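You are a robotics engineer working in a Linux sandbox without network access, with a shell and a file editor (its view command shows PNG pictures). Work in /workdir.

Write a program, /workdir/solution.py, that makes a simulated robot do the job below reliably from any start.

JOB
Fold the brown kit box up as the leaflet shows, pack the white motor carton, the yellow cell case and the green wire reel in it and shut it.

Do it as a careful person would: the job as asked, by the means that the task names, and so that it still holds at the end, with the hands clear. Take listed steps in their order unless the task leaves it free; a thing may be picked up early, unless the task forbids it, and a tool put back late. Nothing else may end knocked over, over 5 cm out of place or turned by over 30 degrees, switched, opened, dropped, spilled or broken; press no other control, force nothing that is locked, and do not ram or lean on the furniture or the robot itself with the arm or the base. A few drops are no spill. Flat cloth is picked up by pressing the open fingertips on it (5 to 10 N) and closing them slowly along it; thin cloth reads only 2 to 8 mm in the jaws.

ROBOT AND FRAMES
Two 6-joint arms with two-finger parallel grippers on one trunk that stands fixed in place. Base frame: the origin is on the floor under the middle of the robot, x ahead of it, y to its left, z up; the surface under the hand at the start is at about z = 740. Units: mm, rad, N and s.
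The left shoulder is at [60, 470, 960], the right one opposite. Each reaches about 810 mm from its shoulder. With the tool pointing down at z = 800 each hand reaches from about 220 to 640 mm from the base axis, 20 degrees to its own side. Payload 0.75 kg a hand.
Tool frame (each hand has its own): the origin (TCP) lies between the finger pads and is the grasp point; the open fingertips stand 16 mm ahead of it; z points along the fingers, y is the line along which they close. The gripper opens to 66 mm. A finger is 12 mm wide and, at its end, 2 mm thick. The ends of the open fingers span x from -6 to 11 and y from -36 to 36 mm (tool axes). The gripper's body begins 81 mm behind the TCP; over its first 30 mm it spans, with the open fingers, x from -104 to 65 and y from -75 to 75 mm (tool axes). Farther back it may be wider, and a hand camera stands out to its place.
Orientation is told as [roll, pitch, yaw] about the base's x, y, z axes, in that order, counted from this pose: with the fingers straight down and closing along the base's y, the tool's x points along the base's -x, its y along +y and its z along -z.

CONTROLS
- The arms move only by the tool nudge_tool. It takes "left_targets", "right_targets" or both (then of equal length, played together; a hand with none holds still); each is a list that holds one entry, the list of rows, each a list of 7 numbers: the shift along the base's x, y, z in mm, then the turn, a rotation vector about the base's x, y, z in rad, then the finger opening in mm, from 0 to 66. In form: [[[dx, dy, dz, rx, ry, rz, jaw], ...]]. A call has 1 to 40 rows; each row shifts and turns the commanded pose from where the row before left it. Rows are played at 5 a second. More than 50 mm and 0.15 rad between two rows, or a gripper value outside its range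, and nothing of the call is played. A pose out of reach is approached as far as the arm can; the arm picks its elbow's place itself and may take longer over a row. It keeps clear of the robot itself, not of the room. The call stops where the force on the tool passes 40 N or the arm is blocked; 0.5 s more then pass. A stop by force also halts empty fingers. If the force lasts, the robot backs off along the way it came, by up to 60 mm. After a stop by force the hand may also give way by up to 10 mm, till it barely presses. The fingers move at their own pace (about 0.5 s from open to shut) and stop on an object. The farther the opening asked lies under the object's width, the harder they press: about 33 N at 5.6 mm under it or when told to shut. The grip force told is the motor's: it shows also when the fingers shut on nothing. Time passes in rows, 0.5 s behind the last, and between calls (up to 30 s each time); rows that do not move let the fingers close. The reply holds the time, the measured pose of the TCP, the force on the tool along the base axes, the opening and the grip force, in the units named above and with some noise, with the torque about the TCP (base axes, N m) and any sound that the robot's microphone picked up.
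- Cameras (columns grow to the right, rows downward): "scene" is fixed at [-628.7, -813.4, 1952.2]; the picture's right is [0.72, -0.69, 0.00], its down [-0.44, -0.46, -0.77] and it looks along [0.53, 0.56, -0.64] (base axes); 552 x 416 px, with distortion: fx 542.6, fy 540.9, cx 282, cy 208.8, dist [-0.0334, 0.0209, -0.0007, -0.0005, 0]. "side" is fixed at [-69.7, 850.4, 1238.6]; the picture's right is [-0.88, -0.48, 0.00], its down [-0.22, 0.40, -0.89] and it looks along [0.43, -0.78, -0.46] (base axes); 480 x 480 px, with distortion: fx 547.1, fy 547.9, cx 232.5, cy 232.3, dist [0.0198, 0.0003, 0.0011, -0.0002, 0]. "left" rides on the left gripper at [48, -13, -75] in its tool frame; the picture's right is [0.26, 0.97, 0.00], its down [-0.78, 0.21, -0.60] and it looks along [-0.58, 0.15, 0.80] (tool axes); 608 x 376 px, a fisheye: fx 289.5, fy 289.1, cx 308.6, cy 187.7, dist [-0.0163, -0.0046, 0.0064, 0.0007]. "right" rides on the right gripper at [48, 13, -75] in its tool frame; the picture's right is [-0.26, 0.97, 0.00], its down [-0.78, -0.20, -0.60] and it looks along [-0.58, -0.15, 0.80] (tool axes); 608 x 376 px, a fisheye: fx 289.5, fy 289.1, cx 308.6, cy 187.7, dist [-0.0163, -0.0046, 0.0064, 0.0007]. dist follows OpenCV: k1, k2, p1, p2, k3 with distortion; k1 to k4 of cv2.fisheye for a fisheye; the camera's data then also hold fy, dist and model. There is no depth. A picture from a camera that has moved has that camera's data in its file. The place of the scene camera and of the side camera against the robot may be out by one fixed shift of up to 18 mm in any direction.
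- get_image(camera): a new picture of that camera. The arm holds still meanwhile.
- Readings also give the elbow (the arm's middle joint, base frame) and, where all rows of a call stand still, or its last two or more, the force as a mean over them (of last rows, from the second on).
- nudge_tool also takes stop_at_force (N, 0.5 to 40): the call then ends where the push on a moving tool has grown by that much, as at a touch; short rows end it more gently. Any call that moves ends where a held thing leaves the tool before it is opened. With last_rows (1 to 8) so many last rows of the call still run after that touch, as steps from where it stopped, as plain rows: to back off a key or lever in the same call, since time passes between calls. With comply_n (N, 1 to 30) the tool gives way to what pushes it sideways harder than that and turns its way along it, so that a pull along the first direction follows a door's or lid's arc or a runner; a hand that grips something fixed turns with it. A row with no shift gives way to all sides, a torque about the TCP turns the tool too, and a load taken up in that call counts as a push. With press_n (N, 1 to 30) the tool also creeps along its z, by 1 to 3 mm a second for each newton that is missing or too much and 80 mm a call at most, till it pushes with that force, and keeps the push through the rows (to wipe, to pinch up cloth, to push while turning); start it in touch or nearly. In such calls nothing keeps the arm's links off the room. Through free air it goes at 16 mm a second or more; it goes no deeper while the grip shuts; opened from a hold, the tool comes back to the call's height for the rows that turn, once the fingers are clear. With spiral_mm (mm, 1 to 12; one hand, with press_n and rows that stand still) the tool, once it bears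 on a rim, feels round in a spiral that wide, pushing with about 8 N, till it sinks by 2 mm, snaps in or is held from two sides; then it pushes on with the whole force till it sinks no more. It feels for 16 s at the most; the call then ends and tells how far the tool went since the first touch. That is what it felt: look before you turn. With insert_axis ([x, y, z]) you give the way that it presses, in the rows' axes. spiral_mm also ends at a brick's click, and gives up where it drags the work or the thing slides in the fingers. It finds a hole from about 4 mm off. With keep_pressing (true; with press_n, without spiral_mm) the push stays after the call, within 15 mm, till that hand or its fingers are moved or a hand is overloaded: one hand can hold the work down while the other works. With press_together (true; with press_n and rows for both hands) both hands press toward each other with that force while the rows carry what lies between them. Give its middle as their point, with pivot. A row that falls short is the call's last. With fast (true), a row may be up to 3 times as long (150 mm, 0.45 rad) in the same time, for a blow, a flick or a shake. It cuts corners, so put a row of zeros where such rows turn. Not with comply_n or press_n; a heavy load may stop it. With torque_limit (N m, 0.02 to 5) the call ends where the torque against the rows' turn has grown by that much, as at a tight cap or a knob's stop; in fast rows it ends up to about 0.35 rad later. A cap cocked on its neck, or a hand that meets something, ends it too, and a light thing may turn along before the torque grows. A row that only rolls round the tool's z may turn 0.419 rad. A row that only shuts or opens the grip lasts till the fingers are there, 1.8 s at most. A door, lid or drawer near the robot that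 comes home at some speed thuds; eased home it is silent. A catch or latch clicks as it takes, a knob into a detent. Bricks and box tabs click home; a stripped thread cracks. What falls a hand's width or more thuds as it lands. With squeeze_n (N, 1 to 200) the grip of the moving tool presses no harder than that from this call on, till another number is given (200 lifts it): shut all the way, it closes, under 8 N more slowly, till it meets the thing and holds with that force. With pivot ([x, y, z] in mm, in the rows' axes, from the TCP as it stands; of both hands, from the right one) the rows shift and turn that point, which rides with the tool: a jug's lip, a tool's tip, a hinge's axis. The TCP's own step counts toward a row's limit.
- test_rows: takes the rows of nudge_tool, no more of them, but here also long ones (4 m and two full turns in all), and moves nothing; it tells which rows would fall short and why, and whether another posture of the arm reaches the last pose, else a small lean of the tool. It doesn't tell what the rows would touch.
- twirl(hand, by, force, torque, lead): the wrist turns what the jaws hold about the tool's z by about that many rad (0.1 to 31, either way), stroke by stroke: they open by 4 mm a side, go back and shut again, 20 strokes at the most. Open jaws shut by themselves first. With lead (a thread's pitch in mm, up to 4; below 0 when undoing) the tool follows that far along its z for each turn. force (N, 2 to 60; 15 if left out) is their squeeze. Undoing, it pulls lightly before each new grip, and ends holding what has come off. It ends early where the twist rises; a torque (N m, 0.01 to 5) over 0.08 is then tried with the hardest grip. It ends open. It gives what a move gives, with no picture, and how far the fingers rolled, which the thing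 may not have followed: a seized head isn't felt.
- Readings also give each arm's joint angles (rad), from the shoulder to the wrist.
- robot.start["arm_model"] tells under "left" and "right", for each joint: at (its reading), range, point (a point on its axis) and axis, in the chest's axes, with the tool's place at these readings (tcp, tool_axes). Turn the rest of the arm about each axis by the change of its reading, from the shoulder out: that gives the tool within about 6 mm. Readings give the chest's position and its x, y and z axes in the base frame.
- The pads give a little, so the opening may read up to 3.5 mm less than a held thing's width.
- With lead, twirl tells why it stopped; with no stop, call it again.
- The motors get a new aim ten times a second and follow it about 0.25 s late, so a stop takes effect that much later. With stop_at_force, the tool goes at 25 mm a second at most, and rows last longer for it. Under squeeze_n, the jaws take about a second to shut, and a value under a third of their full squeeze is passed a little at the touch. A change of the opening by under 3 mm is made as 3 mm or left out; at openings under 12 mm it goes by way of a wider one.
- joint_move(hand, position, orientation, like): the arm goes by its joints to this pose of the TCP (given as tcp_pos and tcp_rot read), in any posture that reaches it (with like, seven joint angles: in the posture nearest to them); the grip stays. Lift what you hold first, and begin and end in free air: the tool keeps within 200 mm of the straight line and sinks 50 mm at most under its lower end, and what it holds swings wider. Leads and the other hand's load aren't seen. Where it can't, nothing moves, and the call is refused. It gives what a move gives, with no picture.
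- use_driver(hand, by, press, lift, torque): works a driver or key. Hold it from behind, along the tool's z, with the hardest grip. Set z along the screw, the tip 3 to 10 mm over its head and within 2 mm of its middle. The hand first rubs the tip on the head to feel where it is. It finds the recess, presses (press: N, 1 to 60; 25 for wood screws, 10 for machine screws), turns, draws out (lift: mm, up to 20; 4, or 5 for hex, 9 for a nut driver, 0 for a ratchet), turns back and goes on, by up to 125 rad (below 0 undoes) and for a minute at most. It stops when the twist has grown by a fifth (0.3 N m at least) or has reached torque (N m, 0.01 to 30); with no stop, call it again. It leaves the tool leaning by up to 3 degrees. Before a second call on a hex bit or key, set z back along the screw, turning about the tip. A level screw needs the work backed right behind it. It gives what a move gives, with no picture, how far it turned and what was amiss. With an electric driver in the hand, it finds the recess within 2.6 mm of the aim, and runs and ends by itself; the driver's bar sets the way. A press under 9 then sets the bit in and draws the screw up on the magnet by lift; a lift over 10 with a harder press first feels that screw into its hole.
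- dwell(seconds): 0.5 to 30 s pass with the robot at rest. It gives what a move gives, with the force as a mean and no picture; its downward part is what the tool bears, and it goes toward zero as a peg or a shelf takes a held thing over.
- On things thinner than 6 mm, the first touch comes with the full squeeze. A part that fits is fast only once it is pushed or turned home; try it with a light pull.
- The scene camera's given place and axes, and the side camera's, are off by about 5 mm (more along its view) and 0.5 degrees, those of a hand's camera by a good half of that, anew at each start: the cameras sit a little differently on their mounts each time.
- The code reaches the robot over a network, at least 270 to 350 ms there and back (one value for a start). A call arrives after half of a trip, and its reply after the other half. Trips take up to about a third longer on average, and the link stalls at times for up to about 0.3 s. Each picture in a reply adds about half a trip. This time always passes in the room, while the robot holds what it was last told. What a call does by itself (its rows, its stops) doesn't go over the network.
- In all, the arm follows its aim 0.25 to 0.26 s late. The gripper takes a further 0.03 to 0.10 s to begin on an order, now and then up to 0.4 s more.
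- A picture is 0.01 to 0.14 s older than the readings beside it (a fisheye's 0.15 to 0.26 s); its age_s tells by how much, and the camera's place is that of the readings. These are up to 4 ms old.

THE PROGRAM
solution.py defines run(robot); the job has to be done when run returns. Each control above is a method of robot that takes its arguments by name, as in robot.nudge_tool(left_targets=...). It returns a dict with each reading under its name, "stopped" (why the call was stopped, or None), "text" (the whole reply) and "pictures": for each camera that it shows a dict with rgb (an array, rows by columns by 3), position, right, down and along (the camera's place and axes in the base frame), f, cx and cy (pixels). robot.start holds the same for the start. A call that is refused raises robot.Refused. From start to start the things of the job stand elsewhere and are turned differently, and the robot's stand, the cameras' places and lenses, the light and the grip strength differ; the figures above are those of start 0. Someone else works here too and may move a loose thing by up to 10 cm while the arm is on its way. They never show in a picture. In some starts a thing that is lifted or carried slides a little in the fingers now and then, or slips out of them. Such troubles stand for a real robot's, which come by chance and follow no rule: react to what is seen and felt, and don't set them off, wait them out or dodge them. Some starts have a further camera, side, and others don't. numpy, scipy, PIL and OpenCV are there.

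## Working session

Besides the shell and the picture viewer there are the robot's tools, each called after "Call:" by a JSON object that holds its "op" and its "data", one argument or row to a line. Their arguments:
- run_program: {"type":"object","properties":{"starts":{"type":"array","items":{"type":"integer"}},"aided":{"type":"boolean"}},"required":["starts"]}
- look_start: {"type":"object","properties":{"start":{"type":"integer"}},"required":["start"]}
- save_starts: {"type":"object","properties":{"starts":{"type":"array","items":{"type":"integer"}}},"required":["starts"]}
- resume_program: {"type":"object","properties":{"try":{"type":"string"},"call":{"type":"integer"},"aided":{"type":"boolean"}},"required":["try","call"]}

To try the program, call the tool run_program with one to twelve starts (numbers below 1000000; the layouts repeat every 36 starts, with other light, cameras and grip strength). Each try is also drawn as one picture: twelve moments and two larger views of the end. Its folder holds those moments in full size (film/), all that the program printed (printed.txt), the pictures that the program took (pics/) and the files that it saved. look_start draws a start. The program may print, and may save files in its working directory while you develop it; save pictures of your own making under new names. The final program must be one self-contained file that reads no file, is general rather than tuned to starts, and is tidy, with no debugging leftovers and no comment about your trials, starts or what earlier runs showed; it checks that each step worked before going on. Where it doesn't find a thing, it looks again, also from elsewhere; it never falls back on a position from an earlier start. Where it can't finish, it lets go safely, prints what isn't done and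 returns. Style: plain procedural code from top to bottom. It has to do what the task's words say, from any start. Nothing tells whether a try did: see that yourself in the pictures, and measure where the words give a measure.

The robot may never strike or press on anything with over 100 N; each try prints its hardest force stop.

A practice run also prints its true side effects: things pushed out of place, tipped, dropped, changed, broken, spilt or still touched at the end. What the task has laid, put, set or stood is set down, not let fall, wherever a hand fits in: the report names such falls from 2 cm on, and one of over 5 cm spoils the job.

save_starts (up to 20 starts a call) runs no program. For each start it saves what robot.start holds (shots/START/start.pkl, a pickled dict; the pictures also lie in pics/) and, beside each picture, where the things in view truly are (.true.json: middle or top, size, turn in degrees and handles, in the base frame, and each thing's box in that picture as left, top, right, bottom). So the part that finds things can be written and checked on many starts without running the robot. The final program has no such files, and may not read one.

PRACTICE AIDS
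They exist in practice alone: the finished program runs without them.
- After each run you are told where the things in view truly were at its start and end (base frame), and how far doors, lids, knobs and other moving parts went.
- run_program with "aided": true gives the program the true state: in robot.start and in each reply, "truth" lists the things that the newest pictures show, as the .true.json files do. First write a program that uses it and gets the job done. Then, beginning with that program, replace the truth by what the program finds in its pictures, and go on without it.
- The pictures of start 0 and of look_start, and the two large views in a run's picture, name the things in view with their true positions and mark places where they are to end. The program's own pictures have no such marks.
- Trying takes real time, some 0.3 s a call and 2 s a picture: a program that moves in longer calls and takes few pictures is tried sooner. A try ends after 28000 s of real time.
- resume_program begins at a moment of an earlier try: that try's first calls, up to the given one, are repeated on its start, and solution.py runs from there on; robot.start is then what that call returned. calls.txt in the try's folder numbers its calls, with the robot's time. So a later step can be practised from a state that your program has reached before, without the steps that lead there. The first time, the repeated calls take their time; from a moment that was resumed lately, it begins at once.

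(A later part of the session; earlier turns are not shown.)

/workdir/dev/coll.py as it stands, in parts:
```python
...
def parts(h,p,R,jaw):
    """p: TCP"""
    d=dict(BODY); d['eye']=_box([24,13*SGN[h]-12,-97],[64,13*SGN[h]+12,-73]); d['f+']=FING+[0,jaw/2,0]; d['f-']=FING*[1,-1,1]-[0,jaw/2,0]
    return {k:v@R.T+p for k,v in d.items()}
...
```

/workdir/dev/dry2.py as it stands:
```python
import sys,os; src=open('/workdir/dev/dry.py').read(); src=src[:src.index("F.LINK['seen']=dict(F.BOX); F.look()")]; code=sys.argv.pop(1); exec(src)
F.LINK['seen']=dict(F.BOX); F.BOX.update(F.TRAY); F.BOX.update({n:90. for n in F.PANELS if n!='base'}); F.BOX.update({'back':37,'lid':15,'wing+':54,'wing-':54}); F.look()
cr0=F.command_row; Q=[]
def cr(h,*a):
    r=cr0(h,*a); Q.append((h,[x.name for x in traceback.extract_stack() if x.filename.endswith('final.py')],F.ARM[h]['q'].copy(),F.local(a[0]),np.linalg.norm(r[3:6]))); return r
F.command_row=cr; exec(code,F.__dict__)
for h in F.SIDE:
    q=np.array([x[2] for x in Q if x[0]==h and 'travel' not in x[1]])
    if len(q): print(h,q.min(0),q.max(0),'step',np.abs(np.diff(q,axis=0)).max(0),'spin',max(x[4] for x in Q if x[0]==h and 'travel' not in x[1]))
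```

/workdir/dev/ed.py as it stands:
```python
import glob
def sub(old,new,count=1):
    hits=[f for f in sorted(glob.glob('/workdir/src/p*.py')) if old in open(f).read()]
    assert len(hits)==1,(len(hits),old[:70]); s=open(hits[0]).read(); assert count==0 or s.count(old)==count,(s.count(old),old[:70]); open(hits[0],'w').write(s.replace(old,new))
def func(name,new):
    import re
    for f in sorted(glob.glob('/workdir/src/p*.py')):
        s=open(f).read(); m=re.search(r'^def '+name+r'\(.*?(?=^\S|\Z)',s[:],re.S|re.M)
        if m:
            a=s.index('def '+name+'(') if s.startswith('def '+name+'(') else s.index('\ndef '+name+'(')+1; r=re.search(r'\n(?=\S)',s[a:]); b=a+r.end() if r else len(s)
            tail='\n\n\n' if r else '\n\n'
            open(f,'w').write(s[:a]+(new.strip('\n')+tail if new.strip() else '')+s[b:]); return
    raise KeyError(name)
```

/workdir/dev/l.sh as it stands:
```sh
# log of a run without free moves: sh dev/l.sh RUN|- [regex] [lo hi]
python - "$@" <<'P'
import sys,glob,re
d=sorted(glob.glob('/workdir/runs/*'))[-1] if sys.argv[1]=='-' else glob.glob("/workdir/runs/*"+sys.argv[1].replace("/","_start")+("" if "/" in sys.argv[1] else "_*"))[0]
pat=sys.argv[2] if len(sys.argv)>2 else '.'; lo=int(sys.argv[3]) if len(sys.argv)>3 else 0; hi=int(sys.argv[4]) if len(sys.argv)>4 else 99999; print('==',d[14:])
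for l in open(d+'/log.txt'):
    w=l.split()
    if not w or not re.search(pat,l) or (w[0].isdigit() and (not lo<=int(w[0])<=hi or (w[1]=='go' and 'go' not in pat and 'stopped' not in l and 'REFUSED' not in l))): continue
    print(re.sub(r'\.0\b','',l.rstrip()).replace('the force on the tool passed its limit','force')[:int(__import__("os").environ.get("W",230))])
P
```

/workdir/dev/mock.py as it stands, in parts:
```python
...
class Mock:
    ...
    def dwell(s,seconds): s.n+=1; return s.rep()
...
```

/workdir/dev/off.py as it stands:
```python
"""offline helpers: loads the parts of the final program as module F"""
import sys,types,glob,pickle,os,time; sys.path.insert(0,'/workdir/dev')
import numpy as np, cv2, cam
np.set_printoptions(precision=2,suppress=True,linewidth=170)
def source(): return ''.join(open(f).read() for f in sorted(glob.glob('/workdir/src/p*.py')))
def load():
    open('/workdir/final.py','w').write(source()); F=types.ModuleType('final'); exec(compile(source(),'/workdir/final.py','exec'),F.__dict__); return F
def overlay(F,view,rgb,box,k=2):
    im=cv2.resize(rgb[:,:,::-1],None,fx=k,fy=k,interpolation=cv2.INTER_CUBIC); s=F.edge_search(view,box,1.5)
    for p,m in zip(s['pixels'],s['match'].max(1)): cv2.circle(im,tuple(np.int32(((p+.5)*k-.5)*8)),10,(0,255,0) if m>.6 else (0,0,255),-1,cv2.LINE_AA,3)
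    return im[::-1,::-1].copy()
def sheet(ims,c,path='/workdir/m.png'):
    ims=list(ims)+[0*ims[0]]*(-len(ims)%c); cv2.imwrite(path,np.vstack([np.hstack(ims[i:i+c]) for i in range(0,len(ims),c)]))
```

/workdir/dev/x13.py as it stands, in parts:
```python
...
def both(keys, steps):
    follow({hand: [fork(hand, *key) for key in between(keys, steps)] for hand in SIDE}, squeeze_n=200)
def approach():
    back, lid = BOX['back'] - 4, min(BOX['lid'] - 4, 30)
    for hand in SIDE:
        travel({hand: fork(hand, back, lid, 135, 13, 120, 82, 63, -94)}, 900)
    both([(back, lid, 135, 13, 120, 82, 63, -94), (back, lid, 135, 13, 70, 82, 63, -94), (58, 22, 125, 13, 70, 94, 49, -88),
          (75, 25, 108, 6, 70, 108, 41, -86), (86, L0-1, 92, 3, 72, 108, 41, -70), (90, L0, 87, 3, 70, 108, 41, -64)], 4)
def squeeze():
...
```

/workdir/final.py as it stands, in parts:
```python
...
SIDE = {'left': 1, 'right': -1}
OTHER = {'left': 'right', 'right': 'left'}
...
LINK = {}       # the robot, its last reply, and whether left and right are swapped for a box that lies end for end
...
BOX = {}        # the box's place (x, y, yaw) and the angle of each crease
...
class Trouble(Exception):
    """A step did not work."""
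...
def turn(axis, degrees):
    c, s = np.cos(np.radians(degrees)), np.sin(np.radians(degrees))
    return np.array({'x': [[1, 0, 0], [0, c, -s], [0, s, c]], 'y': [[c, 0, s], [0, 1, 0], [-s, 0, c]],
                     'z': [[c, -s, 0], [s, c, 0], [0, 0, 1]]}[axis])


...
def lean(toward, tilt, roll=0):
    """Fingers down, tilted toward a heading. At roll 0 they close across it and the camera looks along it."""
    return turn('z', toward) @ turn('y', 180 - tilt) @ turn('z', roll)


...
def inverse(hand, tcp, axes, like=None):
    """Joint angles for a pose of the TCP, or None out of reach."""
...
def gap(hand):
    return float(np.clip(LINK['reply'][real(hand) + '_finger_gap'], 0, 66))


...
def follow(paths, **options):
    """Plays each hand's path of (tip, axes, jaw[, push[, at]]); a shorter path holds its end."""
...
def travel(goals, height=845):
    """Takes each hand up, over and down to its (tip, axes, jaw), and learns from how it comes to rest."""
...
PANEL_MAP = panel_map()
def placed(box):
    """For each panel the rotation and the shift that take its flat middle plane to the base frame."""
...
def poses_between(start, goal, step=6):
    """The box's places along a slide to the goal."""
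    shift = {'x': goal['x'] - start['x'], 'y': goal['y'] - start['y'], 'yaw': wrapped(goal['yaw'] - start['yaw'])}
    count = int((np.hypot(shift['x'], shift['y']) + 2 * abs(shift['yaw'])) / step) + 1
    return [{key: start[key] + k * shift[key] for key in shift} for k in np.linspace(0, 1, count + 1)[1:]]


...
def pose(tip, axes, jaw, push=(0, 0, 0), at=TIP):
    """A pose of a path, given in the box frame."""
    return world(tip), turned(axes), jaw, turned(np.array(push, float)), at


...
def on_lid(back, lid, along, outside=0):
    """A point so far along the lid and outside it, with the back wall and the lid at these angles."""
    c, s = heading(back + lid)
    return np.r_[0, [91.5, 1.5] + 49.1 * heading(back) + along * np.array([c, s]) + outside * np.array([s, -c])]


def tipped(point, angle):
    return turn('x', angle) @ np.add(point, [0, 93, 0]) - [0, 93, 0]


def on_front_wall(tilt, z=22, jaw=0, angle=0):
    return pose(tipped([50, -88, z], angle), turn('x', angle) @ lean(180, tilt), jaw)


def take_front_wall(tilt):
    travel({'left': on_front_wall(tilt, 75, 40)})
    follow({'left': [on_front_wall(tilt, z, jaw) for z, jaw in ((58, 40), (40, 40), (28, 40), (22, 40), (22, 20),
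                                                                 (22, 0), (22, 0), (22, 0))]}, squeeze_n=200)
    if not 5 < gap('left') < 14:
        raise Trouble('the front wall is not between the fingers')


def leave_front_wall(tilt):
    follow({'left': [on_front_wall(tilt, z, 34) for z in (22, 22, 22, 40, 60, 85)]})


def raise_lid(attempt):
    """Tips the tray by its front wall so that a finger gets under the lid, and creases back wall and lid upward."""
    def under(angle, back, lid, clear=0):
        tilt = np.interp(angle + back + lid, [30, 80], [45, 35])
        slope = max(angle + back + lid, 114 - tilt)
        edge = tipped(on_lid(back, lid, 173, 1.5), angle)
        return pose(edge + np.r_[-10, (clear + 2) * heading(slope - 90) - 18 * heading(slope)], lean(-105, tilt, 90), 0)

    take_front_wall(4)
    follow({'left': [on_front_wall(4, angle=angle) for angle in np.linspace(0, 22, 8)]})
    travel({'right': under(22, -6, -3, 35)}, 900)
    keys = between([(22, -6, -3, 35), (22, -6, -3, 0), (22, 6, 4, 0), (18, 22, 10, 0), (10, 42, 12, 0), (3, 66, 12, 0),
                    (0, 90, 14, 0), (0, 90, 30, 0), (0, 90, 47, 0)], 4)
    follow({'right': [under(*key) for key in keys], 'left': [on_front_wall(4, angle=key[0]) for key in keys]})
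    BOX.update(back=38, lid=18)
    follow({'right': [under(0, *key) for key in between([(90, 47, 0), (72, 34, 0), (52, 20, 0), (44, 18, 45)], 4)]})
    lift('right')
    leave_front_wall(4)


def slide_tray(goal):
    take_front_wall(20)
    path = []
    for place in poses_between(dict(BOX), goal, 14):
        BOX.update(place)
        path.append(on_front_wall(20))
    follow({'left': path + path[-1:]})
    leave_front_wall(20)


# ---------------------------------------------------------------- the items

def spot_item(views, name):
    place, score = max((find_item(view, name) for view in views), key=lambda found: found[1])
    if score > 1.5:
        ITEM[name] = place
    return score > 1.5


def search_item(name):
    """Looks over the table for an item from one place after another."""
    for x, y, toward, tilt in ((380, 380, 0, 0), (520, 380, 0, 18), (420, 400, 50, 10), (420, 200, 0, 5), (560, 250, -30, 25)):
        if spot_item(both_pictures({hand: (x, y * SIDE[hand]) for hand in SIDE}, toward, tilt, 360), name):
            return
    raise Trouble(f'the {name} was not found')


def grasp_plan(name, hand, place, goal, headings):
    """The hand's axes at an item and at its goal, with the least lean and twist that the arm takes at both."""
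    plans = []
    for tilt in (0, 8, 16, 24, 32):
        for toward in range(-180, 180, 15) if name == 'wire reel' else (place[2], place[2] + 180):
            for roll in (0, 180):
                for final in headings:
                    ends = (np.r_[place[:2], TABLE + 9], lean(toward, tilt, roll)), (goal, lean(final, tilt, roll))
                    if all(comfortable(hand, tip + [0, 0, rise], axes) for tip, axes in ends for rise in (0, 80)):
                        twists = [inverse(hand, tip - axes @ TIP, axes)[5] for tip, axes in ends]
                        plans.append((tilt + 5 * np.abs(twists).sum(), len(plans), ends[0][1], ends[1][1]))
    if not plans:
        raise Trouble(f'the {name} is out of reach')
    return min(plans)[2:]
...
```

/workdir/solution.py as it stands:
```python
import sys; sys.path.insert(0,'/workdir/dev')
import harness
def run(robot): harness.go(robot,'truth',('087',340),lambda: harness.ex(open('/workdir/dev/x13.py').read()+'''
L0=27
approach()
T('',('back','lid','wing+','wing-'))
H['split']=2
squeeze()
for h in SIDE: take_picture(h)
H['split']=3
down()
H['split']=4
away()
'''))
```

```bash
cd /workdir; cat > dev/ll.sh <<'E'
W=${W:-260} sh /workdir/dev/l.sh "$@" | sed -E 's/front=9[0-9] top=[0-9]+ inner=[0-9]+//; s/[fb]ear.=(8[5-9]|9[0-2])( |$)//g; s/side.=(89|9[0-2]) //g; s/ r\[[^]]*\]//g'
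E
sh dev/ll.sh -
```

```text
== 090_start3
343 approach:11 l [90.5 47.2 109] d[-2.9 1.1 -3.9] F[4 6 2] g60.1 | r [-93.8 45.2 111.7] d[-0.4 -0.9 -1.2] F[-4 7 2] g59.6
   T  [459.4 17.8 91.1] 89 30 49 54
345 squeeze:14 l [84.4 44.8 106] d[24.8 -0.1 3] F[6 5 3] g60.3 | r [-86.3 44.5 109] d[-26.7 -0.4 6.1] F[-4 4 3] g59.6
      row 2 [459.7 17.1 91.2]  back=90 lid=30 flap=96 wing+=51 wing-=54
347 squeeze:14 l [77 44.7 103.6] d[17.4 -0.3 0.6] F[6 4 4] g60.3 | r [-80.6 43 106.3] d[-20.9 -1.9 3.4] F[-7 6 4] g59.6
      row 4 [461 13.2 93.4]  back=90 lid=31 flap=96 wing+=53 wing-=66
349 squeeze:14 l [72.9 44.5 102] d[13.2 -0.5 -1] F[8 4 4] g60.5 | r [-76.4 42.3 104.9] d[-16.8 -2.6 1.9] F[-8 6 3] g59.8
      row 6 [461.1 12.3 93.9]  back=90 lid=31 flap=96 wing+=56 wing-=75
351 squeeze:14 l [68.4 44.5 100.8] d[8.8 -0.5 -2.2] F[9 4 4] g60.6 | r [-71.7 41.8 104.1] d[-12.1 -3.2 1.1] F[-8 7 4] g59.9
      row 8 [461.4 12 94.3]  back=90 lid=30 flap=96 wing+=62 wing-=84
353 squeeze:14 l [63.6 44.6 98.5] d[3.9 -0.4 -4.5] F[9 4 3] g60.9 | r [-67.2 41.5 102.1] d[-7.6 -3.4 -0.9] F[-10 5 5] g60.1
      row 10 [461.3 11.1 95.1]  back=90 lid=31 flap=96 wing+=68 wing-=96
355 squeeze:14 l [58.9 45.9 97.4] d[-0.8 0.9 -5.5] F[10 5 3] g61 | r [-62.4 40.5 102.2] d[-2.8 -4.5 -0.8] F[-10 6 5] g60.1
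      row 12 [460.9 11.3 96.6]  back=90 lid=31 flap=96 wing+=74 wing-=106
359 down:17 l [57.1 41.6 91.1] d[-2.5 16.2 17.2] F[8 8 3] g60.9 | r [-61.1 35.2 97.9] d[-1.5 9.8 24] F[-8 5 2] g60.1
      row 3 [460.8 10.4 97.3]  back=90 lid=36 flap=96 wing+=76 wing-=110
361 down:17 l [55.6 37.5 86.9] d[-4.1 12.1 13] F[9 10 4] g61 | r [-61.6 29.3 91] d[-1.9 3.9 17.1] F[-9 7 2] g60.1
      row 6 [462.4 9 97.5]  back=90 lid=41 flap=96 wing+=76 wing-=109
363 down:17 l [54.3 32.9 84.6] d[-5.3 7.5 10.7] F[9 12 7] g62 | r [-61 24.3 88] d[-1.4 -1.1 14.1] F[-12 8 5] g60.3
      row 9 [467.9 7 97.5]  back=91 lid=41 flap=96 wing+=75 wing-=112
365 down:17 l [54.1 27.5 83.2] d[-5.6 2.1 9.3] F[15 13 13] g62.9 | r [-61 19 86] d[-1.3 -6.5 12.2] F[-13 9 11] g60.6
      row 12 [474.4 7.5 98]  back=91 lid=41 flap=96 wing+=74 wing-=115
367 away:20 l [69.9 25.7 83.1] d[-33.9 37.6 -34.7] F[-8 -7 0] g61.3 | r [-78.8 23.9 75.6] d[25 35.8 -42.2] F[7 -9 -4] g59.6
      row 4 [479.6 19.4 99.7]  back=91 lid=42 flap=96 side+=88 bear+=98 wing+=66 bear-=98 wing-=88
369 away:20 l [71.9 -0.2 81.9] d[-31.9 11.7 -35.9] F[2 1 2] g59.6 | r [-81.6 -5.6 77.7] d[22.2 6.3 -40.1] F[0 -0 1] g59.6 stopped in row 4 (left hand): the held thing left the tool; the commanded pose is now the
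      row 8 [501.2 18 96.3]  back=91 lid=43 flap=96 side+=88 bear+=97 wing+=59 bear-=97 wing-=88
371 away:20 l [77.3 0.2 74] d[-26.5 12.1 -43.8] F[4 10 3] g59.1 | r [-79.6 -2.4 73.9] d[24.2 9.5 -44] F[-5 10 2] g59.6
      row 4 [509.1 17.1 93.9]  back=90 lid=43 flap=96 side+=88 wing+=49 wing-=85
373 away:20 l [75.5 -25.5 67.7] d[-28.3 -13.6 -50.1] F[5 13 5] g59.4 | r [-77.6 -26.2 66.8] d[26.2 -14.3 -51] F[-6 14 4] g60.1
      row 8 [527.1 14 91.3]  back=91 lid=49 flap=96 side+=88 wing+=46 wing-=86
375 away:20 l [80.7 -21.7 72.5] d[-23.1 -9.8 -45.3] F[-7 -10 -5] g59.1 | r [-82.4 -22.1 73.2] d[21.4 -10.2 -44.6] F[8 -13 -4] g59.6
      row 12 [527.1 14.1 91.3]  back=90 lid=44 flap=96 side+=88 wing+=45 wing-=84
377 away:20 l [104 -9.9 113.6] d[0.2 2 -4.3] F[-6 -10 -3] g58.9 | r [-104.9 -9.7 113.6] d[-1.1 2.2 -4.2] F[6 -13 -2] g59.6
      row 16 [528.6 15.3 90.7]  back=79 lid=34 flap=96 wing+=45 wing-=67
wall 37 t 1064.2
```

```bash
cd /workdir; cat >> dev/x13.py <<'E'
def squeeze():
    both([(90, L0, along, 3, x, 108, 41, roll, squeeze) for along, x, roll, squeeze in
          ((87, 70, -66, 0), (86, 55, -65, 1), (84, 44, -62, 3), (81, 34, -58, 4))], 4)
def down():
    both([(90, lid, 81, 3, 34, 108, 41, -58, 4) for lid in (L0, 56)], 12)
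def away():
    BOX.update({'back': 90, 'lid': 71, 'wing+': 88, 'wing-': 88})
    both([(90, 56, 81, 3, 34, 108, 41, -58), (90, 56, 81, 3, 52, 108, 41, -58), (90, 63, 95, 3, 54, 108, 41, -50),
          (90, 72, 115, 3, 54, 108, 41, -42), (90, 72, 115, 12, 62, 108, 41, -42), (90, 72, 115, 55, 85, 108, 41, -42)], 4)
E
sed -i 's/(90, L0, 87, 3, 70, 108, 41, -64)/(90, L0, 87, 3, 70, 108, 41, -66)/' dev/x13.py; sed -i "s/^for h in SIDE: take_picture(h)//; s/^away()/away(); H['split']=0; look('back'); tuck_flap(); look('back')/" solution.py
```

```text
(no output)
```

Call:
{"op": "resume_program", "data": {
  "try": "087_start3",
  "call": 340,
  "aided": true
}}

```text
start 3: the program ran to its end; ended at 1098 s after 49 calls; force stops 0; side effects: none; picture: runs/091_start3/film.png
truly, at the start (base frame, mm): brown kit box middle [480.0, 70.0, 741.0], turned 148.0 degrees; white motor carton middle [461.0, 416.0, 755.0], turned -14.0 degrees; brown kit box inside top [479.0, 69.0, 743.0], turned 148.0 degrees; yellow cell case middle [417.0, -436.0, 751.0], turned -123.0 degrees; green wire reel middle [447.0, 294.0, 754.0], turned 146.0 degrees; brown kit box right lid wing middle [272.0, -72.0, 741.0], turned to 0.0 degrees (shut 90.0, open 0.0); brown kit box right back ear middle [324.0, 31.0, 741.0], turned to 0.0 degrees (shut 90.0, open 0.0); brown kit box lid middle [359.0, -123.0, 741.0], turned to -0.0 degrees (shut 90.0, open 0.0); brown kit box back wall middle [418.0, -29.0, 741.0], turned to -0.0 degrees (shut 90.0, open 0.0); brown kit box right front ear middle [448.0, 228.0, 741.0], turned to -0.0 degrees (shut 90.0, open 0.0); brown kit box right side middle [386.0, 129.0, 741.0], turned to 0.0 degrees (shut 90.0, open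 0.0); brown kit box lid flap middle [303.0, -213.0, 741.0], turned to 0.0 degrees (shut 90.0, open 0.0); brown kit box left lid wing middle [443.0, -179.0, 741.0], turned to 0.0 degrees (shut 90.0, open 0.0); brown kit box left back ear middle [513.0, -87.0, 741.0], turned to 0.0 degrees (shut 90.0, open 0.0); brown kit box front wall middle [542.0, 169.0, 741.0], turned to -0.0 degrees (shut 90.0, open 0.0); brown kit box wall top middle [556.0, 192.0, 741.0], turned to -0.0 degrees (shut 90.0, open 0.0)
truly, at the end (base frame, mm): brown kit box middle [526.0, -8.0, 741.0], turned 94.0 degrees; white motor carton middle [549.0, 28.0, 758.0], turned 5.0 degrees; brown kit box inside top [524.0, -8.0, 743.0], turned 94.0 degrees; yellow cell case middle [553.0, -36.0, 754.0], turned -176.0 degrees; green wire reel middle [481.0, -11.0, 757.0], turned -164.0 degrees; brown kit box left lid wing middle [424.0, -115.0, 868.0], turned to 26.3 degrees (shut 90.0, open 0.0); brown kit box right lid wing middle [408.0, 84.0, 868.0], turned to 21.5 degrees (shut 90.0, open 0.0); brown kit box lid flap middle [433.0, -15.0, 949.0], turned to 95.8 degrees (shut 90.0, open 0.0); brown kit box lid middle [408.0, -16.0, 866.0], turned to 43.1 degrees (shut 90.0, open 0.0); brown kit box left back ear middle [442.0, -73.0, 766.0], turned to 88.5 degrees (shut 90.0, open 0.0); brown kit box left side middle [532.0, -94.0, 766.0], turned to 90.9 degrees (shut 90.0, open 0.0); brown kit box right side middle [520.0, 79.0, 766.0], turned to 88.7 degrees (shut 90.0, open 0.0); brown kit box right back ear middle [433.0, 45.0, 767.0], turned to 88.0 degrees (shut 90.0, open 0.0); brown kit box back wall middle [419.0, -16.0, 760.0], turned to 50.1 degrees (shut 90.0, open 0.0); brown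 kit box wall top middle [614.0, -2.0, 791.0], turned to 79.3 degrees (shut 90.0, open 0.0); brown kit box inner wall middle [611.0, -2.0, 768.0], turned to 99.7 degrees (shut 90.0, open 0.0)
truly, parts that move: brown kit box right lid wing turns from 90 (shut) to 0 (open) degrees: 0 at the start, 0 to 58.4 on the way, 21.5 at the end; brown kit box right back ear turns from 90 (shut) to 0 (open) degrees: 0 at the start, 0 to 117.8 on the way, 88 at the end; brown kit box lid turns from 90 (shut) to 0 (open) degrees: -0 at the start, -0 to 75.3 on the way, 43.1 at the end; brown kit box back wall turns from 90 (shut) to 0 (open) degrees: -0 at the start, -0 to 91.6 on the way, 50.1 at the end; brown kit box right front ear turns from 90 (shut) to 0 (open) degrees: -0 at the start, -0 to -0 on the way, -0 at the end; brown kit box right side turns from 90 (shut) to 0 (open) degrees: 0 at the start, 0 to 90.8 on the way, 88.7 at the end; brown kit box lid flap turns from 90 (shut) to 0 (open) degrees: 0 at the start, 0 to 95.8 on the way, 95.8 at the end; brown kit box left lid wing turns from 90 (shut) to 0 (open) degrees: 0 at the start, 0 to 56 on the way, 26.3 at the end
```

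```bash
cd /workdir; sh dev/ll.sh -
```

```text
== 091_start3
343 approach:11 l [90.8 48.4 108.4] d[-2.7 1.4 -4] F[4 6 3] g60.1 | r [-93.2 47.1 110.9] d[0.2 0.1 -1.5] F[-4 6 2] g59.6
   T  [459.3 17.9 91.2] 89 30 49 54
345 squeeze:23 l [83.5 48.3 107.9] d[26.3 2.3 -1] F[5 5 3] g60.1 | r [-85.6 47.5 110.5] d[-28.5 1.6 1.6] F[-4 4 4] g59.6
      row 2 [459.2 17.8 91.1]  back=90 lid=30 flap=96 wing+=49 wing-=54
347 squeeze:23 l [76.3 48.3 107.3] d[19.2 2.4 -1.6] F[6 5 4] g60.1 | r [-78.1 47.2 110.7] d[-20.9 1.3 1.8] F[-6 5 4] g59.6
      row 4 [459.3 17.8 91.1]  back=90 lid=30 flap=96 wing+=57 wing-=54
349 squeeze:23 l [69.9 48.7 107.2] d[12.7 2.7 -1.7] F[7 5 4] g60.1 | r [-72.6 46.4 110.2] d[-15.4 0.4 1.4] F[-6 6 2] g59.6
      row 6 [460.1 17.2 91.4]  back=90 lid=38 flap=96 wing+=58 wing-=54
351 squeeze:23 l [63.4 48.9 108.1] d[6.2 2.9 -0.8] F[8 6 4] g60.2 | r [-67.7 46.7 108.7] d[-10.5 0.7 -0.1] F[-7 6 3] g59.8
      row 8 [460.6 16.6 91]  back=90 lid=44 flap=96 wing+=58 wing-=54
353 squeeze:23 l [60 47.3 106.8] d[2.8 1.3 -2] F[9 4 5] g60.3 | r [-62.1 46.6 108.3] d[-5 0.6 -0.5] F[-11 7 5] g60.1
      row 10 [469 16.7 92.1]  back=90 lid=46 flap=96 wing+=54 wing-=55
355 squeeze:23 l [57.9 43.8 105.6] d[0.7 -2.2 -3.3] F[14 6 6] g60.9 | r [-59.4 42.7 107.3] d[-2.3 -3.2 -1.6] F[-14 7 6] g60.5
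      row 12 [476.3 11.5 94.2]  back=90 lid=45 flap=96 wing+=51 wing-=53
357 down:26 l [49.6 43.1 103.6] d[-7.6 19.7 24.1] F[7 8 5] g59.8 | r [-52.9 42.7 104.2] d[4.3 19.3 24.6] F[-5 8 3] g59.5
      row 3 [477.8 6.5 94.7]  back=90 lid=48 flap=96 wing+=50 wing-=51
359 down:26 l [50.4 34.9 99.3] d[-6.8 11.4 19.8] F[9 10 8] g59.8 | r [-52.3 34.7 100] d[4.9 11.2 20.5] F[-6 7 4] g59.4
      row 6 [478.9 5.7 94.6]  back=91 lid=55 flap=96 side+=88 bear+=114 wing+=34 bear-=113 wing-=37
361 down:26 l [50.5 29.3 94.2] d[-6.7 5.9 14.7] F[10 9 10] g59.8 | r [-52.9 28.1 94.2] d[4.2 4.6 14.7] F[-6 8 6] g59.4
      row 9 [479.2 4.9 94.4]  back=92 lid=63 flap=96 side+=88 bear+=117 wing+=21 bear-=117 wing-=25
363 down:26 l [50.3 23.4 86.2] d[-6.8 -0 6.7] F[9 8 8] g59.6 | r [-51.9 25.1 85.6] d[5.3 1.7 6.1] F[-5 8 2] g59.5
      row 12 [479.3 4.4 94.3]  back=91 lid=74 flap=96 side+=88 bear+=113 wing+=6 bear-=113 wing-=8
365 away:29 l [69.6 24.6 84.5] d[-36.7 30.7 -33.4] F[-8 -6 -1] g59.5 | r [-71.4 25.4 86.4] d[34.9 31.5 -31.6] F[7 -8 -1] g59.1
      row 4 [479.4 4.6 94.2]  back=91 lid=73 flap=96 side+=88 bear+=102 wing+=8 bear-=102 wing-=10
367 away:29 l [71.4 5.6 82] d[-34.9 11.8 -36] F[4 11 9] g59.4 | r [-75.6 3.4 84.3] d[30.7 9.5 -33.6] F[-7 12 6] g58.9
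      row 8 [500.5 3.7 94.8]  back=91 lid=75 flap=96 side+=88 bear+=100 wing+=7 bear-=100 wing-=8
369 away:29 l [72 -24.8 83.4] d[-34.3 -18.6 -34.6] F[8 12 15] g58.8 | r [-77.2 -26 85] d[29.1 -19.8 -33] F[-11 16 14] g58.7
      row 12 [529.5 2.4 94.2]  back=91 lid=75 flap=96 side+=88 bear+=100 wing+=7 bear-=100 wing-=7
371 away:29 l [77.7 -17.8 83.6] d[-28.6 -11.6 -34.4] F[-6 -10 0] g59.4 | r [-81.2 -20.8 87.4] d[25.1 -14.7 -30.5] F[11 -13 -0] g58.8
      row 16 [527.9 -1 93.2]  back=91 lid=71 flap=96 wing+=12 wing-=13
373 away:29 l [103.8 -5.1 115.6] d[-2.5 1.1 -2.4] F[-6 -9 -3] g60.1 | r [-108.1 -5 120.2] d[-1.8 1.1 2.2] F[6 -11 -3] g59.6
      row 20 [525.5 -7.9 94.4]  back=73 lid=56 flap=96 wing+=21 wing-=26
380 LOOK ('back',) [525.3 -8 94.3] err [-12.7 -3.8 -0.3] front=90/90? top=77/79 inner=106/100 back=87/50 lid=91/43 flap=95/96 side+=91/89 fear+=88/90? bear+=89/88 wing+=88/21 side-=92/91 fear-=94/90? bear-=90/88 wing-=88/26
382 tuck_flap:1245 l [43.3 -55 53.1] d[1.3 -1 -2.3] F[3 7 9] g65.7
383 tuck_flap:1250 l [42.4 -54.3 127.1] d[0.4 -0.3 1.7] F[-0 2 -4] g65.9
389 LOOK ('back',) [525.9 -8 94.1] err [-6 -3.8 0] front=97/90? top=77/79 inner=104/100 back=50/50 lid=43/43 flap=96/96 side+=90/89 fear+=88/90? bear+=89/88 wing+=21/22 side-=93/91 fear-=94/90? bear-=87/88 wing-=25/26
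wall 60 t 1096.7
```

```bash
cd /workdir/dev; cat > /tmp/e.py <<'E'
import sys; sys.path.insert(0,'/workdir/dev')
from ed import *
func('on_front_wall','''
def on_front_wall(hand, tilt, z=22, jaw=0, angle=0):
    return pose(tipped([50 * SIDE[hand], -88, z], angle), turn('x', angle) @ lean(90 + 90 * SIDE[hand], tilt), jaw)
''')
func('take_front_wall','''
def take_front_wall(hand, tilt):
    travel({hand: on_front_wall(hand, tilt, 75, 36)})
    follow({hand: [on_front_wall(hand, tilt, z, jaw) for z, jaw in ((58, 36), (40, 36), (28, 34), (22, 20), *[(22, 0)] * 3)]},
           squeeze_n=200)
    if not 5 < gap(hand) < 14:
        raise Trouble('the front wall is not between the fingers')
''')
func('leave_front_wall','''
def leave_front_wall(hand, tilt):
    follow({hand: [on_front_wall(hand, tilt, z, 28) for z in (22, 22, 22, 40, 60, 85)]})
''')
sub("take_front_wall(4)\n    follow({'left': [on_front_wall(4, angle=angle)","take_front_wall('left', 4)\n    follow({'left': [on_front_wall('left', 4, angle=angle)")
sub("[on_front_wall(4, angle=key[0])","[on_front_wall('left', 4, angle=key[0])")
sub("leave_front_wall(4)","leave_front_wall('left', 4)")
func('slide_tray','''
def slide_tray(goal):
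    take_front_wall('left', 20)
    path = []
    for place in poses_between(dict(BOX), goal, 14):
        BOX.update(place)
        path.append(on_front_wall('left', 20))
    follow({'left': path + path[-1:]})
    leave_front_wall('left', 20)


def lid_pose(tip, axes, jaw, push=(0, 0, 0)):
    """A pose given as if the lid lay flat, from the middle of its crease."""
    raised = turn('x', BOX['back'] + BOX['lid'])
    return pose(on_lid(BOX['back'], BOX['lid'], 0) + raised @ tip, raised @ axes, jaw, raised @ push)


def on_wing(hand, angle, jaw, clear=0, grip=(18, 128), slant=40):
    """The fingers on both faces of the wing on this hand's side, or drawn back clear of it."""
    s = SIDE[hand]
    bent = turn('y', -s * angle)
    axes = bent @ lean(-90 - s * slant, 90, ROLL * s)
    return lid_pose([82 * s, 0, 0] + bent @ [s * grip[0], grip[1], 0] - clear * axes[:, 2], axes, jaw)


def take_wing(hand, angle, **where):
    travel({hand: on_wing(hand, angle, 50, 55, **where)}, 1000)
    follow({hand: [on_wing(hand, angle, jaw, clear, **where)
                   for jaw, clear in ((50, 40), (50, 25), (46, 10), (40, 0), (20, 0), *[(0, 0)] * 4)]}, squeeze_n=200)
    if not 1 < gap(hand) < 8:
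        raise Trouble('the wing is not between the fingers')


def leave_wing(hand, angle, **where):
    follow({hand: [on_wing(hand, angle, 24, clear, **where) for clear in (0, 0, 0, 15, 35, 60, 85)]})


def fold_wing(name, peak):
    """One hand holds the tray by its front wall; the other pinches a wing of the raised lid and turns it in."""
    hand, rest = 'left' if name == 'wing+' else 'right', 0.6 * (peak - 12)
    take_front_wall(OTHER[hand], 20)
    take_wing(hand, BOX[name])
    follow({hand: [on_wing(hand, angle, 0) for angle in np.r_[np.arange(BOX[name], peak, 6), peak, peak]]})
    LINK['robot'].dwell(seconds=2)
    BOX[name] = rest
    follow({hand: [on_wing(hand, angle, 0) for angle in np.linspace(peak, rest, 10)[1:]]})
    leave_wing(hand, rest)
    leave_front_wall(OTHER[hand], 20)
''')
E
python /tmp/e.py; for r in 90 -90; do echo $r; python dry2.py "ROLL=$r; gap=lambda h: 9 if 'front' in __import__('traceback').extract_stack()[-2].name else 3; BOX.update({'wing+':0,'wing-':0}); fold_wing('wing+',128); look(); fold_wing('wing-',128); look()" 2>&1 | tail -12; done; sed -n 1,60p mock.py
```

```text
90
    take_front_wall(OTHER[hand], 20)
    ~~~~~~~~~~~~~~~^^^^^^^^^^^^^^^^^
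  File "/workdir/final.py", line 1032, in take_front_wall
    travel({hand: on_front_wall(hand, tilt, 75, 36)})
    ~~~~~~^^^^^^^^^^^^^^^^^^^^^^^^^^^^^^^^^^^^^^^^^^^
  File "/workdir/final.py", line 259, in travel
    follow(paths)
    ~~~~~~^^^^^^^
  File "<string>", line 28, in follow
  File "/workdir/final.py", line 217, in follow
    raise Trouble(str(why)) from None
final.Trouble: the right hand cannot reach the place
-90
    take_front_wall(OTHER[hand], 20)
    ~~~~~~~~~~~~~~~^^^^^^^^^^^^^^^^^
  File "/workdir/final.py", line 1032, in take_front_wall
    travel({hand: on_front_wall(hand, tilt, 75, 36)})
    ~~~~~~^^^^^^^^^^^^^^^^^^^^^^^^^^^^^^^^^^^^^^^^^^^
  File "/workdir/final.py", line 259, in travel
    follow(paths)
    ~~~~~~^^^^^^^
  File "<string>", line 28, in follow
  File "/workdir/final.py", line 217, in follow
    raise Trouble(str(why)) from None
final.Trouble: the right hand cannot reach the place
import sys,runpy,os,json,glob,copy
sys.path.insert(0,'/workdir/dev')
from base import *
import cam,coll
class Mock:
    class Refused(Exception): pass
    def __init__(s,st,T):
        s.start=dict(st); s.start['truth']=s.T=T; s.P={h:pose(st,h) for h in SGN}; s.q={h:qof(st,h) for h in SGN}; s.n=0; s.t=0; s.j={h:66 for h in SGN}
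    def rep(s):
        r={k:v for k,v in s.start.items() if k!='pictures'}; r['text']=''; r['t']=round(s.t,1); r['pictures']={}
        for h in SGN: r[h+'_tcp_pos']=list(s.P[h][0]); r[h+'_tcp_rot']=list(R2rpy(s.P[h][1])); r[h+'_joint angles']=list(np.insert(s.q[h],2,0)); r[h+'_finger_gap']=s.j[h]
        return r
    def nudge_tool(s,**kw):
        s.n+=1; H=[h for h in SGN if kw.get(h+'_targets')]; n=len(kw[H[0]+'_targets'][0]); assert 1<=n<=40; s.t+=n*.2; bad=set(); worst=(99,)
        for i in range(n):
            for h in H:
                r=kw[h+'_targets'][0][i]
                assert np.linalg.norm(r[:3])<=50 and np.linalg.norm(r[3:6])<=.15 and 0<=r[6]<=66,(s.n,r)
                p,R=s.P[h]; s.P[h]=(p+r[:3],Rot.from_rotvec(r[3:6]).as_matrix()@R); q=ik(h,*s.P[h],like=s.q[h]); s.j[h]=max(r[6],getattr(s,'fake',0))
                if q is None: bad.add(h+' reach'); continue
                if (q<QLO+.02).any() or (q>QHI-.02).any(): bad.add(h+' limit%s'%np.where((q<QLO+.02)|(q>QHI-.02))[0])
                if np.abs(q-s.q[h]).max()>.4: bad.add(h+' fast')
                if abs(q[4])<.2: bad.add(h+' singular')
                s.q[h]=q
            C={h:coll.parts(h,*s.P[h],s.j[h]) for h in SGN}; g=coll.handgap(C['left'],C['right']); worst=min(worst,g)
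            for h in H:
                for k,v in C[h].items():
                    if 0: bad.add(f'{h} {k} low')
        if worst[0]<6: bad.add('hands %.0f %s %s'%worst)
        if bad: print('call',s.n,bad,*[s.q[h].round(1) for h in H])
        return s.rep()
    def dwell(s,seconds): s.n+=1; return s.rep()
    def get_image(s,camera): s.n+=1; return dict(pictures={camera:s.start['pictures'][camera]},truth=s.T,text='')
if __name__=='__main__':
    n=int(sys.argv[1]); os.makedirs('/tmp/mock',exist_ok=True); os.chdir('/tmp/mock'); open('log.txt','w')
    st=cam.start(n); T=list(cam.truth(n).values())
    if len(sys.argv)>2:
        rec=pickle.load(open(glob.glob(f'/workdir/runs/{sys.argv[2]}*/rec.pkl')[0],'rb')); x=[x for x in rec if x['n']==int(sys.argv[3])][-1]; st={**st,**x['r']}
        for h in SGN: st[h+'_tcp_pos']=x['st'][h]['cmd'][0]; st[h+'_tcp_rot']=R2rpy(x['st'][h]['cmd'][1])
    m=Mock(st,T); runpy.run_path('/workdir/solution.py')['run'](m); print('ok',m.n,'calls',m.t)
```

```bash
cd /workdir/dev; sed -i 's/take_front_wall(OTHER\[hand\], 20)/take_front_wall(OTHER[hand], 30)/; s/leave_front_wall(OTHER\[hand\], 20)/leave_front_wall(OTHER[hand], 30)/' ../src/p6_fold.py; for r in 90 -90; do echo $r; python dry2.py "ROLL=$r; gap=lambda h: 9 if 'front' in __import__('traceback').extract_stack()[-2].name else 3; BOX.update({'wing+':0,'wing-':0}); fold_wing('wing+',128); look(); fold_wing('wing-',128); look()" 2>&1 | tail -8 | cut -c1-200; done
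```

```text
90
  File "<string>", line 1, in <module>
  File "/workdir/final.py", line 1104, in fold_wing
    follow({hand: [on_wing(hand, angle, 0) for angle in np.r_[np.arange(BOX[name], peak, 6), peak, peak]]})
    ~~~~~~^^^^^^^^^^^^^^^^^^^^^^^^^^^^^^^^^^^^^^^^^^^^^^^^^^^^^^^^^^^^^^^^^^^^^^^^^^^^^^^^^^^^^^^^^^^^^^^^^
  File "<string>", line 28, in follow
  File "/workdir/final.py", line 217, in follow
    raise Trouble(str(why)) from None
final.Trouble: the left hand cannot reach the place
-90
  File "<string>", line 1, in <module>
  File "/workdir/final.py", line 1104, in fold_wing
    follow({hand: [on_wing(hand, angle, 0) for angle in np.r_[np.arange(BOX[name], peak, 6), peak, peak]]})
    ~~~~~~^^^^^^^^^^^^^^^^^^^^^^^^^^^^^^^^^^^^^^^^^^^^^^^^^^^^^^^^^^^^^^^^^^^^^^^^^^^^^^^^^^^^^^^^^^^^^^^^^
  File "<string>", line 28, in follow
  File "/workdir/final.py", line 217, in follow
    raise Trouble(str(why)) from None
final.Trouble: the right hand cannot reach the place
```

```bash
cd /workdir/dev; cat > fk2.py <<'E'
import off,numpy as np
F=off.load(); F.BOX.update(F.TRAY)
for b,l in ((36,10),(48,40)):
  F.BOX.update(back=b,lid=l)
  for hand in F.SIDE:
    for ROLL in (90,-90):
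      for sl in (15,30,45):
        F.ROLL=ROLL; out=[]; like=None
        for a in (0,45,90,130):
            p=F.on_wing(hand,a,0,0,slant=sl); q=F.inverse(hand,p[0]-p[1]@F.TIP,p[1],like); like=q; out.append('None' if q is None else ' '.join(f'{v:5.2f}' for v in q[[1,3,4,5]]))
        if hand=='left' or ROLL==90: print(b,l,hand[0],ROLL,sl,' | '.join(out))
print(F.JOINT_LOW,F.JOINT_HIGH)
E
python fk2.py
```

```text
36 10 l 90 15  0.18 -1.27  0.75  0.83 |  0.15 -0.86  0.71 -0.41 |  0.26 -0.62  0.95 -1.40 |  0.40 -0.63  1.18 -2.05
36 10 l 90 30  0.11 -1.88  0.57  1.34 |  0.06 -0.53  0.43 -0.83 |  0.26 -0.28  0.98 -1.75 |  0.50 -0.41  1.39 -2.24
36 10 l 90 45  0.13 -2.70  0.66  2.01 |  0.04 -2.71 -0.34  1.25 |  0.31 -3.12 -1.11  1.11 |  0.63  2.90 -1.64  0.79
36 10 l -90 15  0.17 -1.29  0.74 -2.30 |  0.14 -0.86  0.71  2.72 |  0.26 -0.62  0.95  1.72 |  0.41 -0.63  1.19  1.08
36 10 l -90 30  0.11 -1.91  0.57 -1.77 |  0.05 -0.51  0.42  2.28 |  0.26 -0.28  0.98  1.37 |  0.51 -0.41  1.40  0.89
36 10 l -90 45  0.13 -2.74  0.68 -1.11 |  0.04 -2.68 -0.34 -1.94 |  0.32 -3.12 -1.11 -2.05 |  0.64  2.90 -1.65 -2.37
36 10 r 90 15  0.25 -1.22  0.76  0.77 |  0.23 -0.83  0.75 -0.44 |  0.34 -0.60  1.00 -1.42 |  0.48 -0.62  1.23 -2.08
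36 10 r 90 30  0.18 -1.80  0.57  1.26 |  0.14 -0.52  0.46 -0.82 |  0.34 -0.27  1.03 -1.74 |  0.59 -0.40  1.46 -2.26
36 10 r 90 45  0.18 -2.62  0.63  1.95 |  0.11 -2.80 -0.35  1.37 |  0.39 -3.12 -1.15  1.14 |  0.73  2.91 -1.73  0.78
48 40 l 90 15  0.21  0.18  0.92 -0.80 |  0.36  0.25  1.20 -1.63 |  0.53  0.17  1.48 -2.32 |  0.63  0.03  1.63 -2.90
48 40 l 90 30  0.14  0.55  0.70 -1.17 |  0.39  0.53  1.24 -1.86 |  0.68  0.34  1.73 -2.37 |  0.89  0.09  2.05 -2.90
48 40 l 90 45  0.12  1.13  0.64 -1.78 |  0.46  0.77  1.34 -2.06 |  0.87  0.52  1.99 -2.34 | None
48 40 l -90 15  0.20  0.18  0.91  2.33 |  0.36  0.25  1.20  1.49 |  0.54  0.17  1.49  0.82 |  0.65  0.03  1.65  0.24
48 40 l -90 30  0.13  0.56  0.69  1.95 |  0.40  0.53  1.24  1.27 |  0.70  0.34  1.74  0.77 |  0.93  0.09  2.07  0.24
48 40 l -90 45  0.12  1.15  0.64  1.33 |  0.47  0.77  1.33  1.07 |  0.89  0.51  2.00  0.80 | None
48 40 r 90 15  0.28  0.16  0.95 -0.74 |  0.43  0.25  1.23 -1.58 |  0.62  0.18  1.54 -2.27 |  0.73  0.04  1.72 -2.87
48 40 r 90 30  0.20  0.51  0.70 -1.09 |  0.45  0.53  1.25 -1.80 |  0.78  0.36  1.80 -2.30 | None
48 40 r 90 45  0.17  1.11  0.60 -1.70 |  0.51  0.78  1.33 -1.99 |  1.00  0.57  2.07 -2.24 | None
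[-3.04 -1.8   0.05 -3.04 -1.82 -3.04] [3.02 1.19 3.07 3.02 2.16 3.02]
```

```bash
cd /workdir/dev; cat > fk2.py <<'E'
import off,numpy as np,coll
from scipy.spatial import cKDTree
F=off.load(); F.BOX.update({n:90. for n in F.PANELS if n!='base'}); F.BOX.update(F.TRAY)
CELLS=np.argwhere(F.PANEL_MAP[::2,::2]<255)*2; CP=F.PANEL_MAP[CELLS[:,0],CELLS[:,1]]; CX=np.c_[CELLS[:,::-1]-400.,np.zeros(len(CELLS))]; NM=np.array(list(F.PANELS))
def near(hand,p,skip=(),jaw=None):
    A,O=F.placed(F.BOX); k=~np.isin(NM[CP],skip); tree=cKDTree((np.einsum('nij,nj->ni',A[CP],CX)+O[CP])[k]); C=coll.parts(hand,p[0]-p[1]@F.TIP,p[1],p[2] if jaw is None else jaw); b=(99,)
    for part,v in C.items(): d,j=tree.query(v); b=min(b,(d.min()-1.5,part,NM[CP[k][j[d.argmin()]]]))
    return b
def qs(hand,p,like=None):
    q=F.inverse(hand,p[0]-p[1]@F.TIP,p[1],like); return q,'None' if q is None else ' '.join(f'{v:5.2f}' for v in q[[1,3,4,5]])
if __name__=='__main__':
  F.BOX.update(back=36,lid=12,flap=95); F.ROLL=90
  for sl,g in ((30,(20,60)),(40,(18,70)),(50,(15,70)),(50,(15,100)),(60,(15,90)),(60,(15,120)),(70,(15,120))):
    out=[]
    for a in (0,25,50,90,110,128):
        F.BOX['wing-']=a; p=F.on_wing('right',a,0,0,g,sl); q,s=qs('right',p); out.append(s[6:]+' %3.0f %s'%near('right',p,['wing-'],3)[:2])
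    print(sl,g,' | '.join(out))
E
python fk2.py
```

```text
30 (20, 60) -2.22  0.51  1.59  15 d405 | -1.61  0.20  0.50  15 d405 | -0.32  0.38 -1.19   9 rail | -0.24  0.93 -1.87  -1 rail | -0.31  1.17 -2.11  -1 rail | -0.39  1.35 -2.32  -1 rail
40 (18, 70) -2.71  0.60  2.00  15 f+ |  3.00  0.11  2.10  14 f- |  0.25  0.38 -1.80  14 f- | -0.04  1.05 -2.04   0 rail | -0.15  1.33 -2.21  -1 rail | -0.27  1.55 -2.39  -1 rail
50 (15, 70) -3.11  0.79  2.26  12 f- |  2.26  0.33  2.74  12 f- |  0.71  0.48 -2.31  12 f- |  0.13  1.17 -2.18  10 f- | -0.03  1.49 -2.29  -1 rail | -0.17  1.75 -2.44  -1 rail
50 (15, 100) -3.01  0.72  2.22  12 f+ |  2.21  0.27  2.84  12 f- |  0.63  0.50 -2.19  12 f- |  0.13  1.20 -2.14   4 f- | -0.02  1.52 -2.26   0 f- | -0.16  1.78 -2.41  -1 rail
60 (15, 90)  2.94  0.98  2.38  13 f- |  2.04  0.54  2.88  13 f- |  0.91  0.66 -2.53  12 f- |  0.27  1.33 -2.26  11 f- |  0.09  1.68 -2.31   3 rail | -0.07  1.99 -2.44  -0 rail
60 (15, 120)  3.01  0.91  2.37  13 f- |  2.01  0.49  2.97  13 f- |  0.87  0.66 -2.44  12 f- |  0.27  1.35 -2.22   4 f- |  0.10  1.70 -2.28  -1 f- | -0.05  2.01 -2.41  -1 f-
70 (15, 120)  2.76  1.15  2.44  14 f- |  1.92  0.74  2.95  14 f- |  1.02  0.84 -2.64  13 f- |  0.39  1.49 -2.29  12 f- |  0.22  1.86 -2.29   5 f- |  0.05  2.24 -2.39  -0 rail
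```

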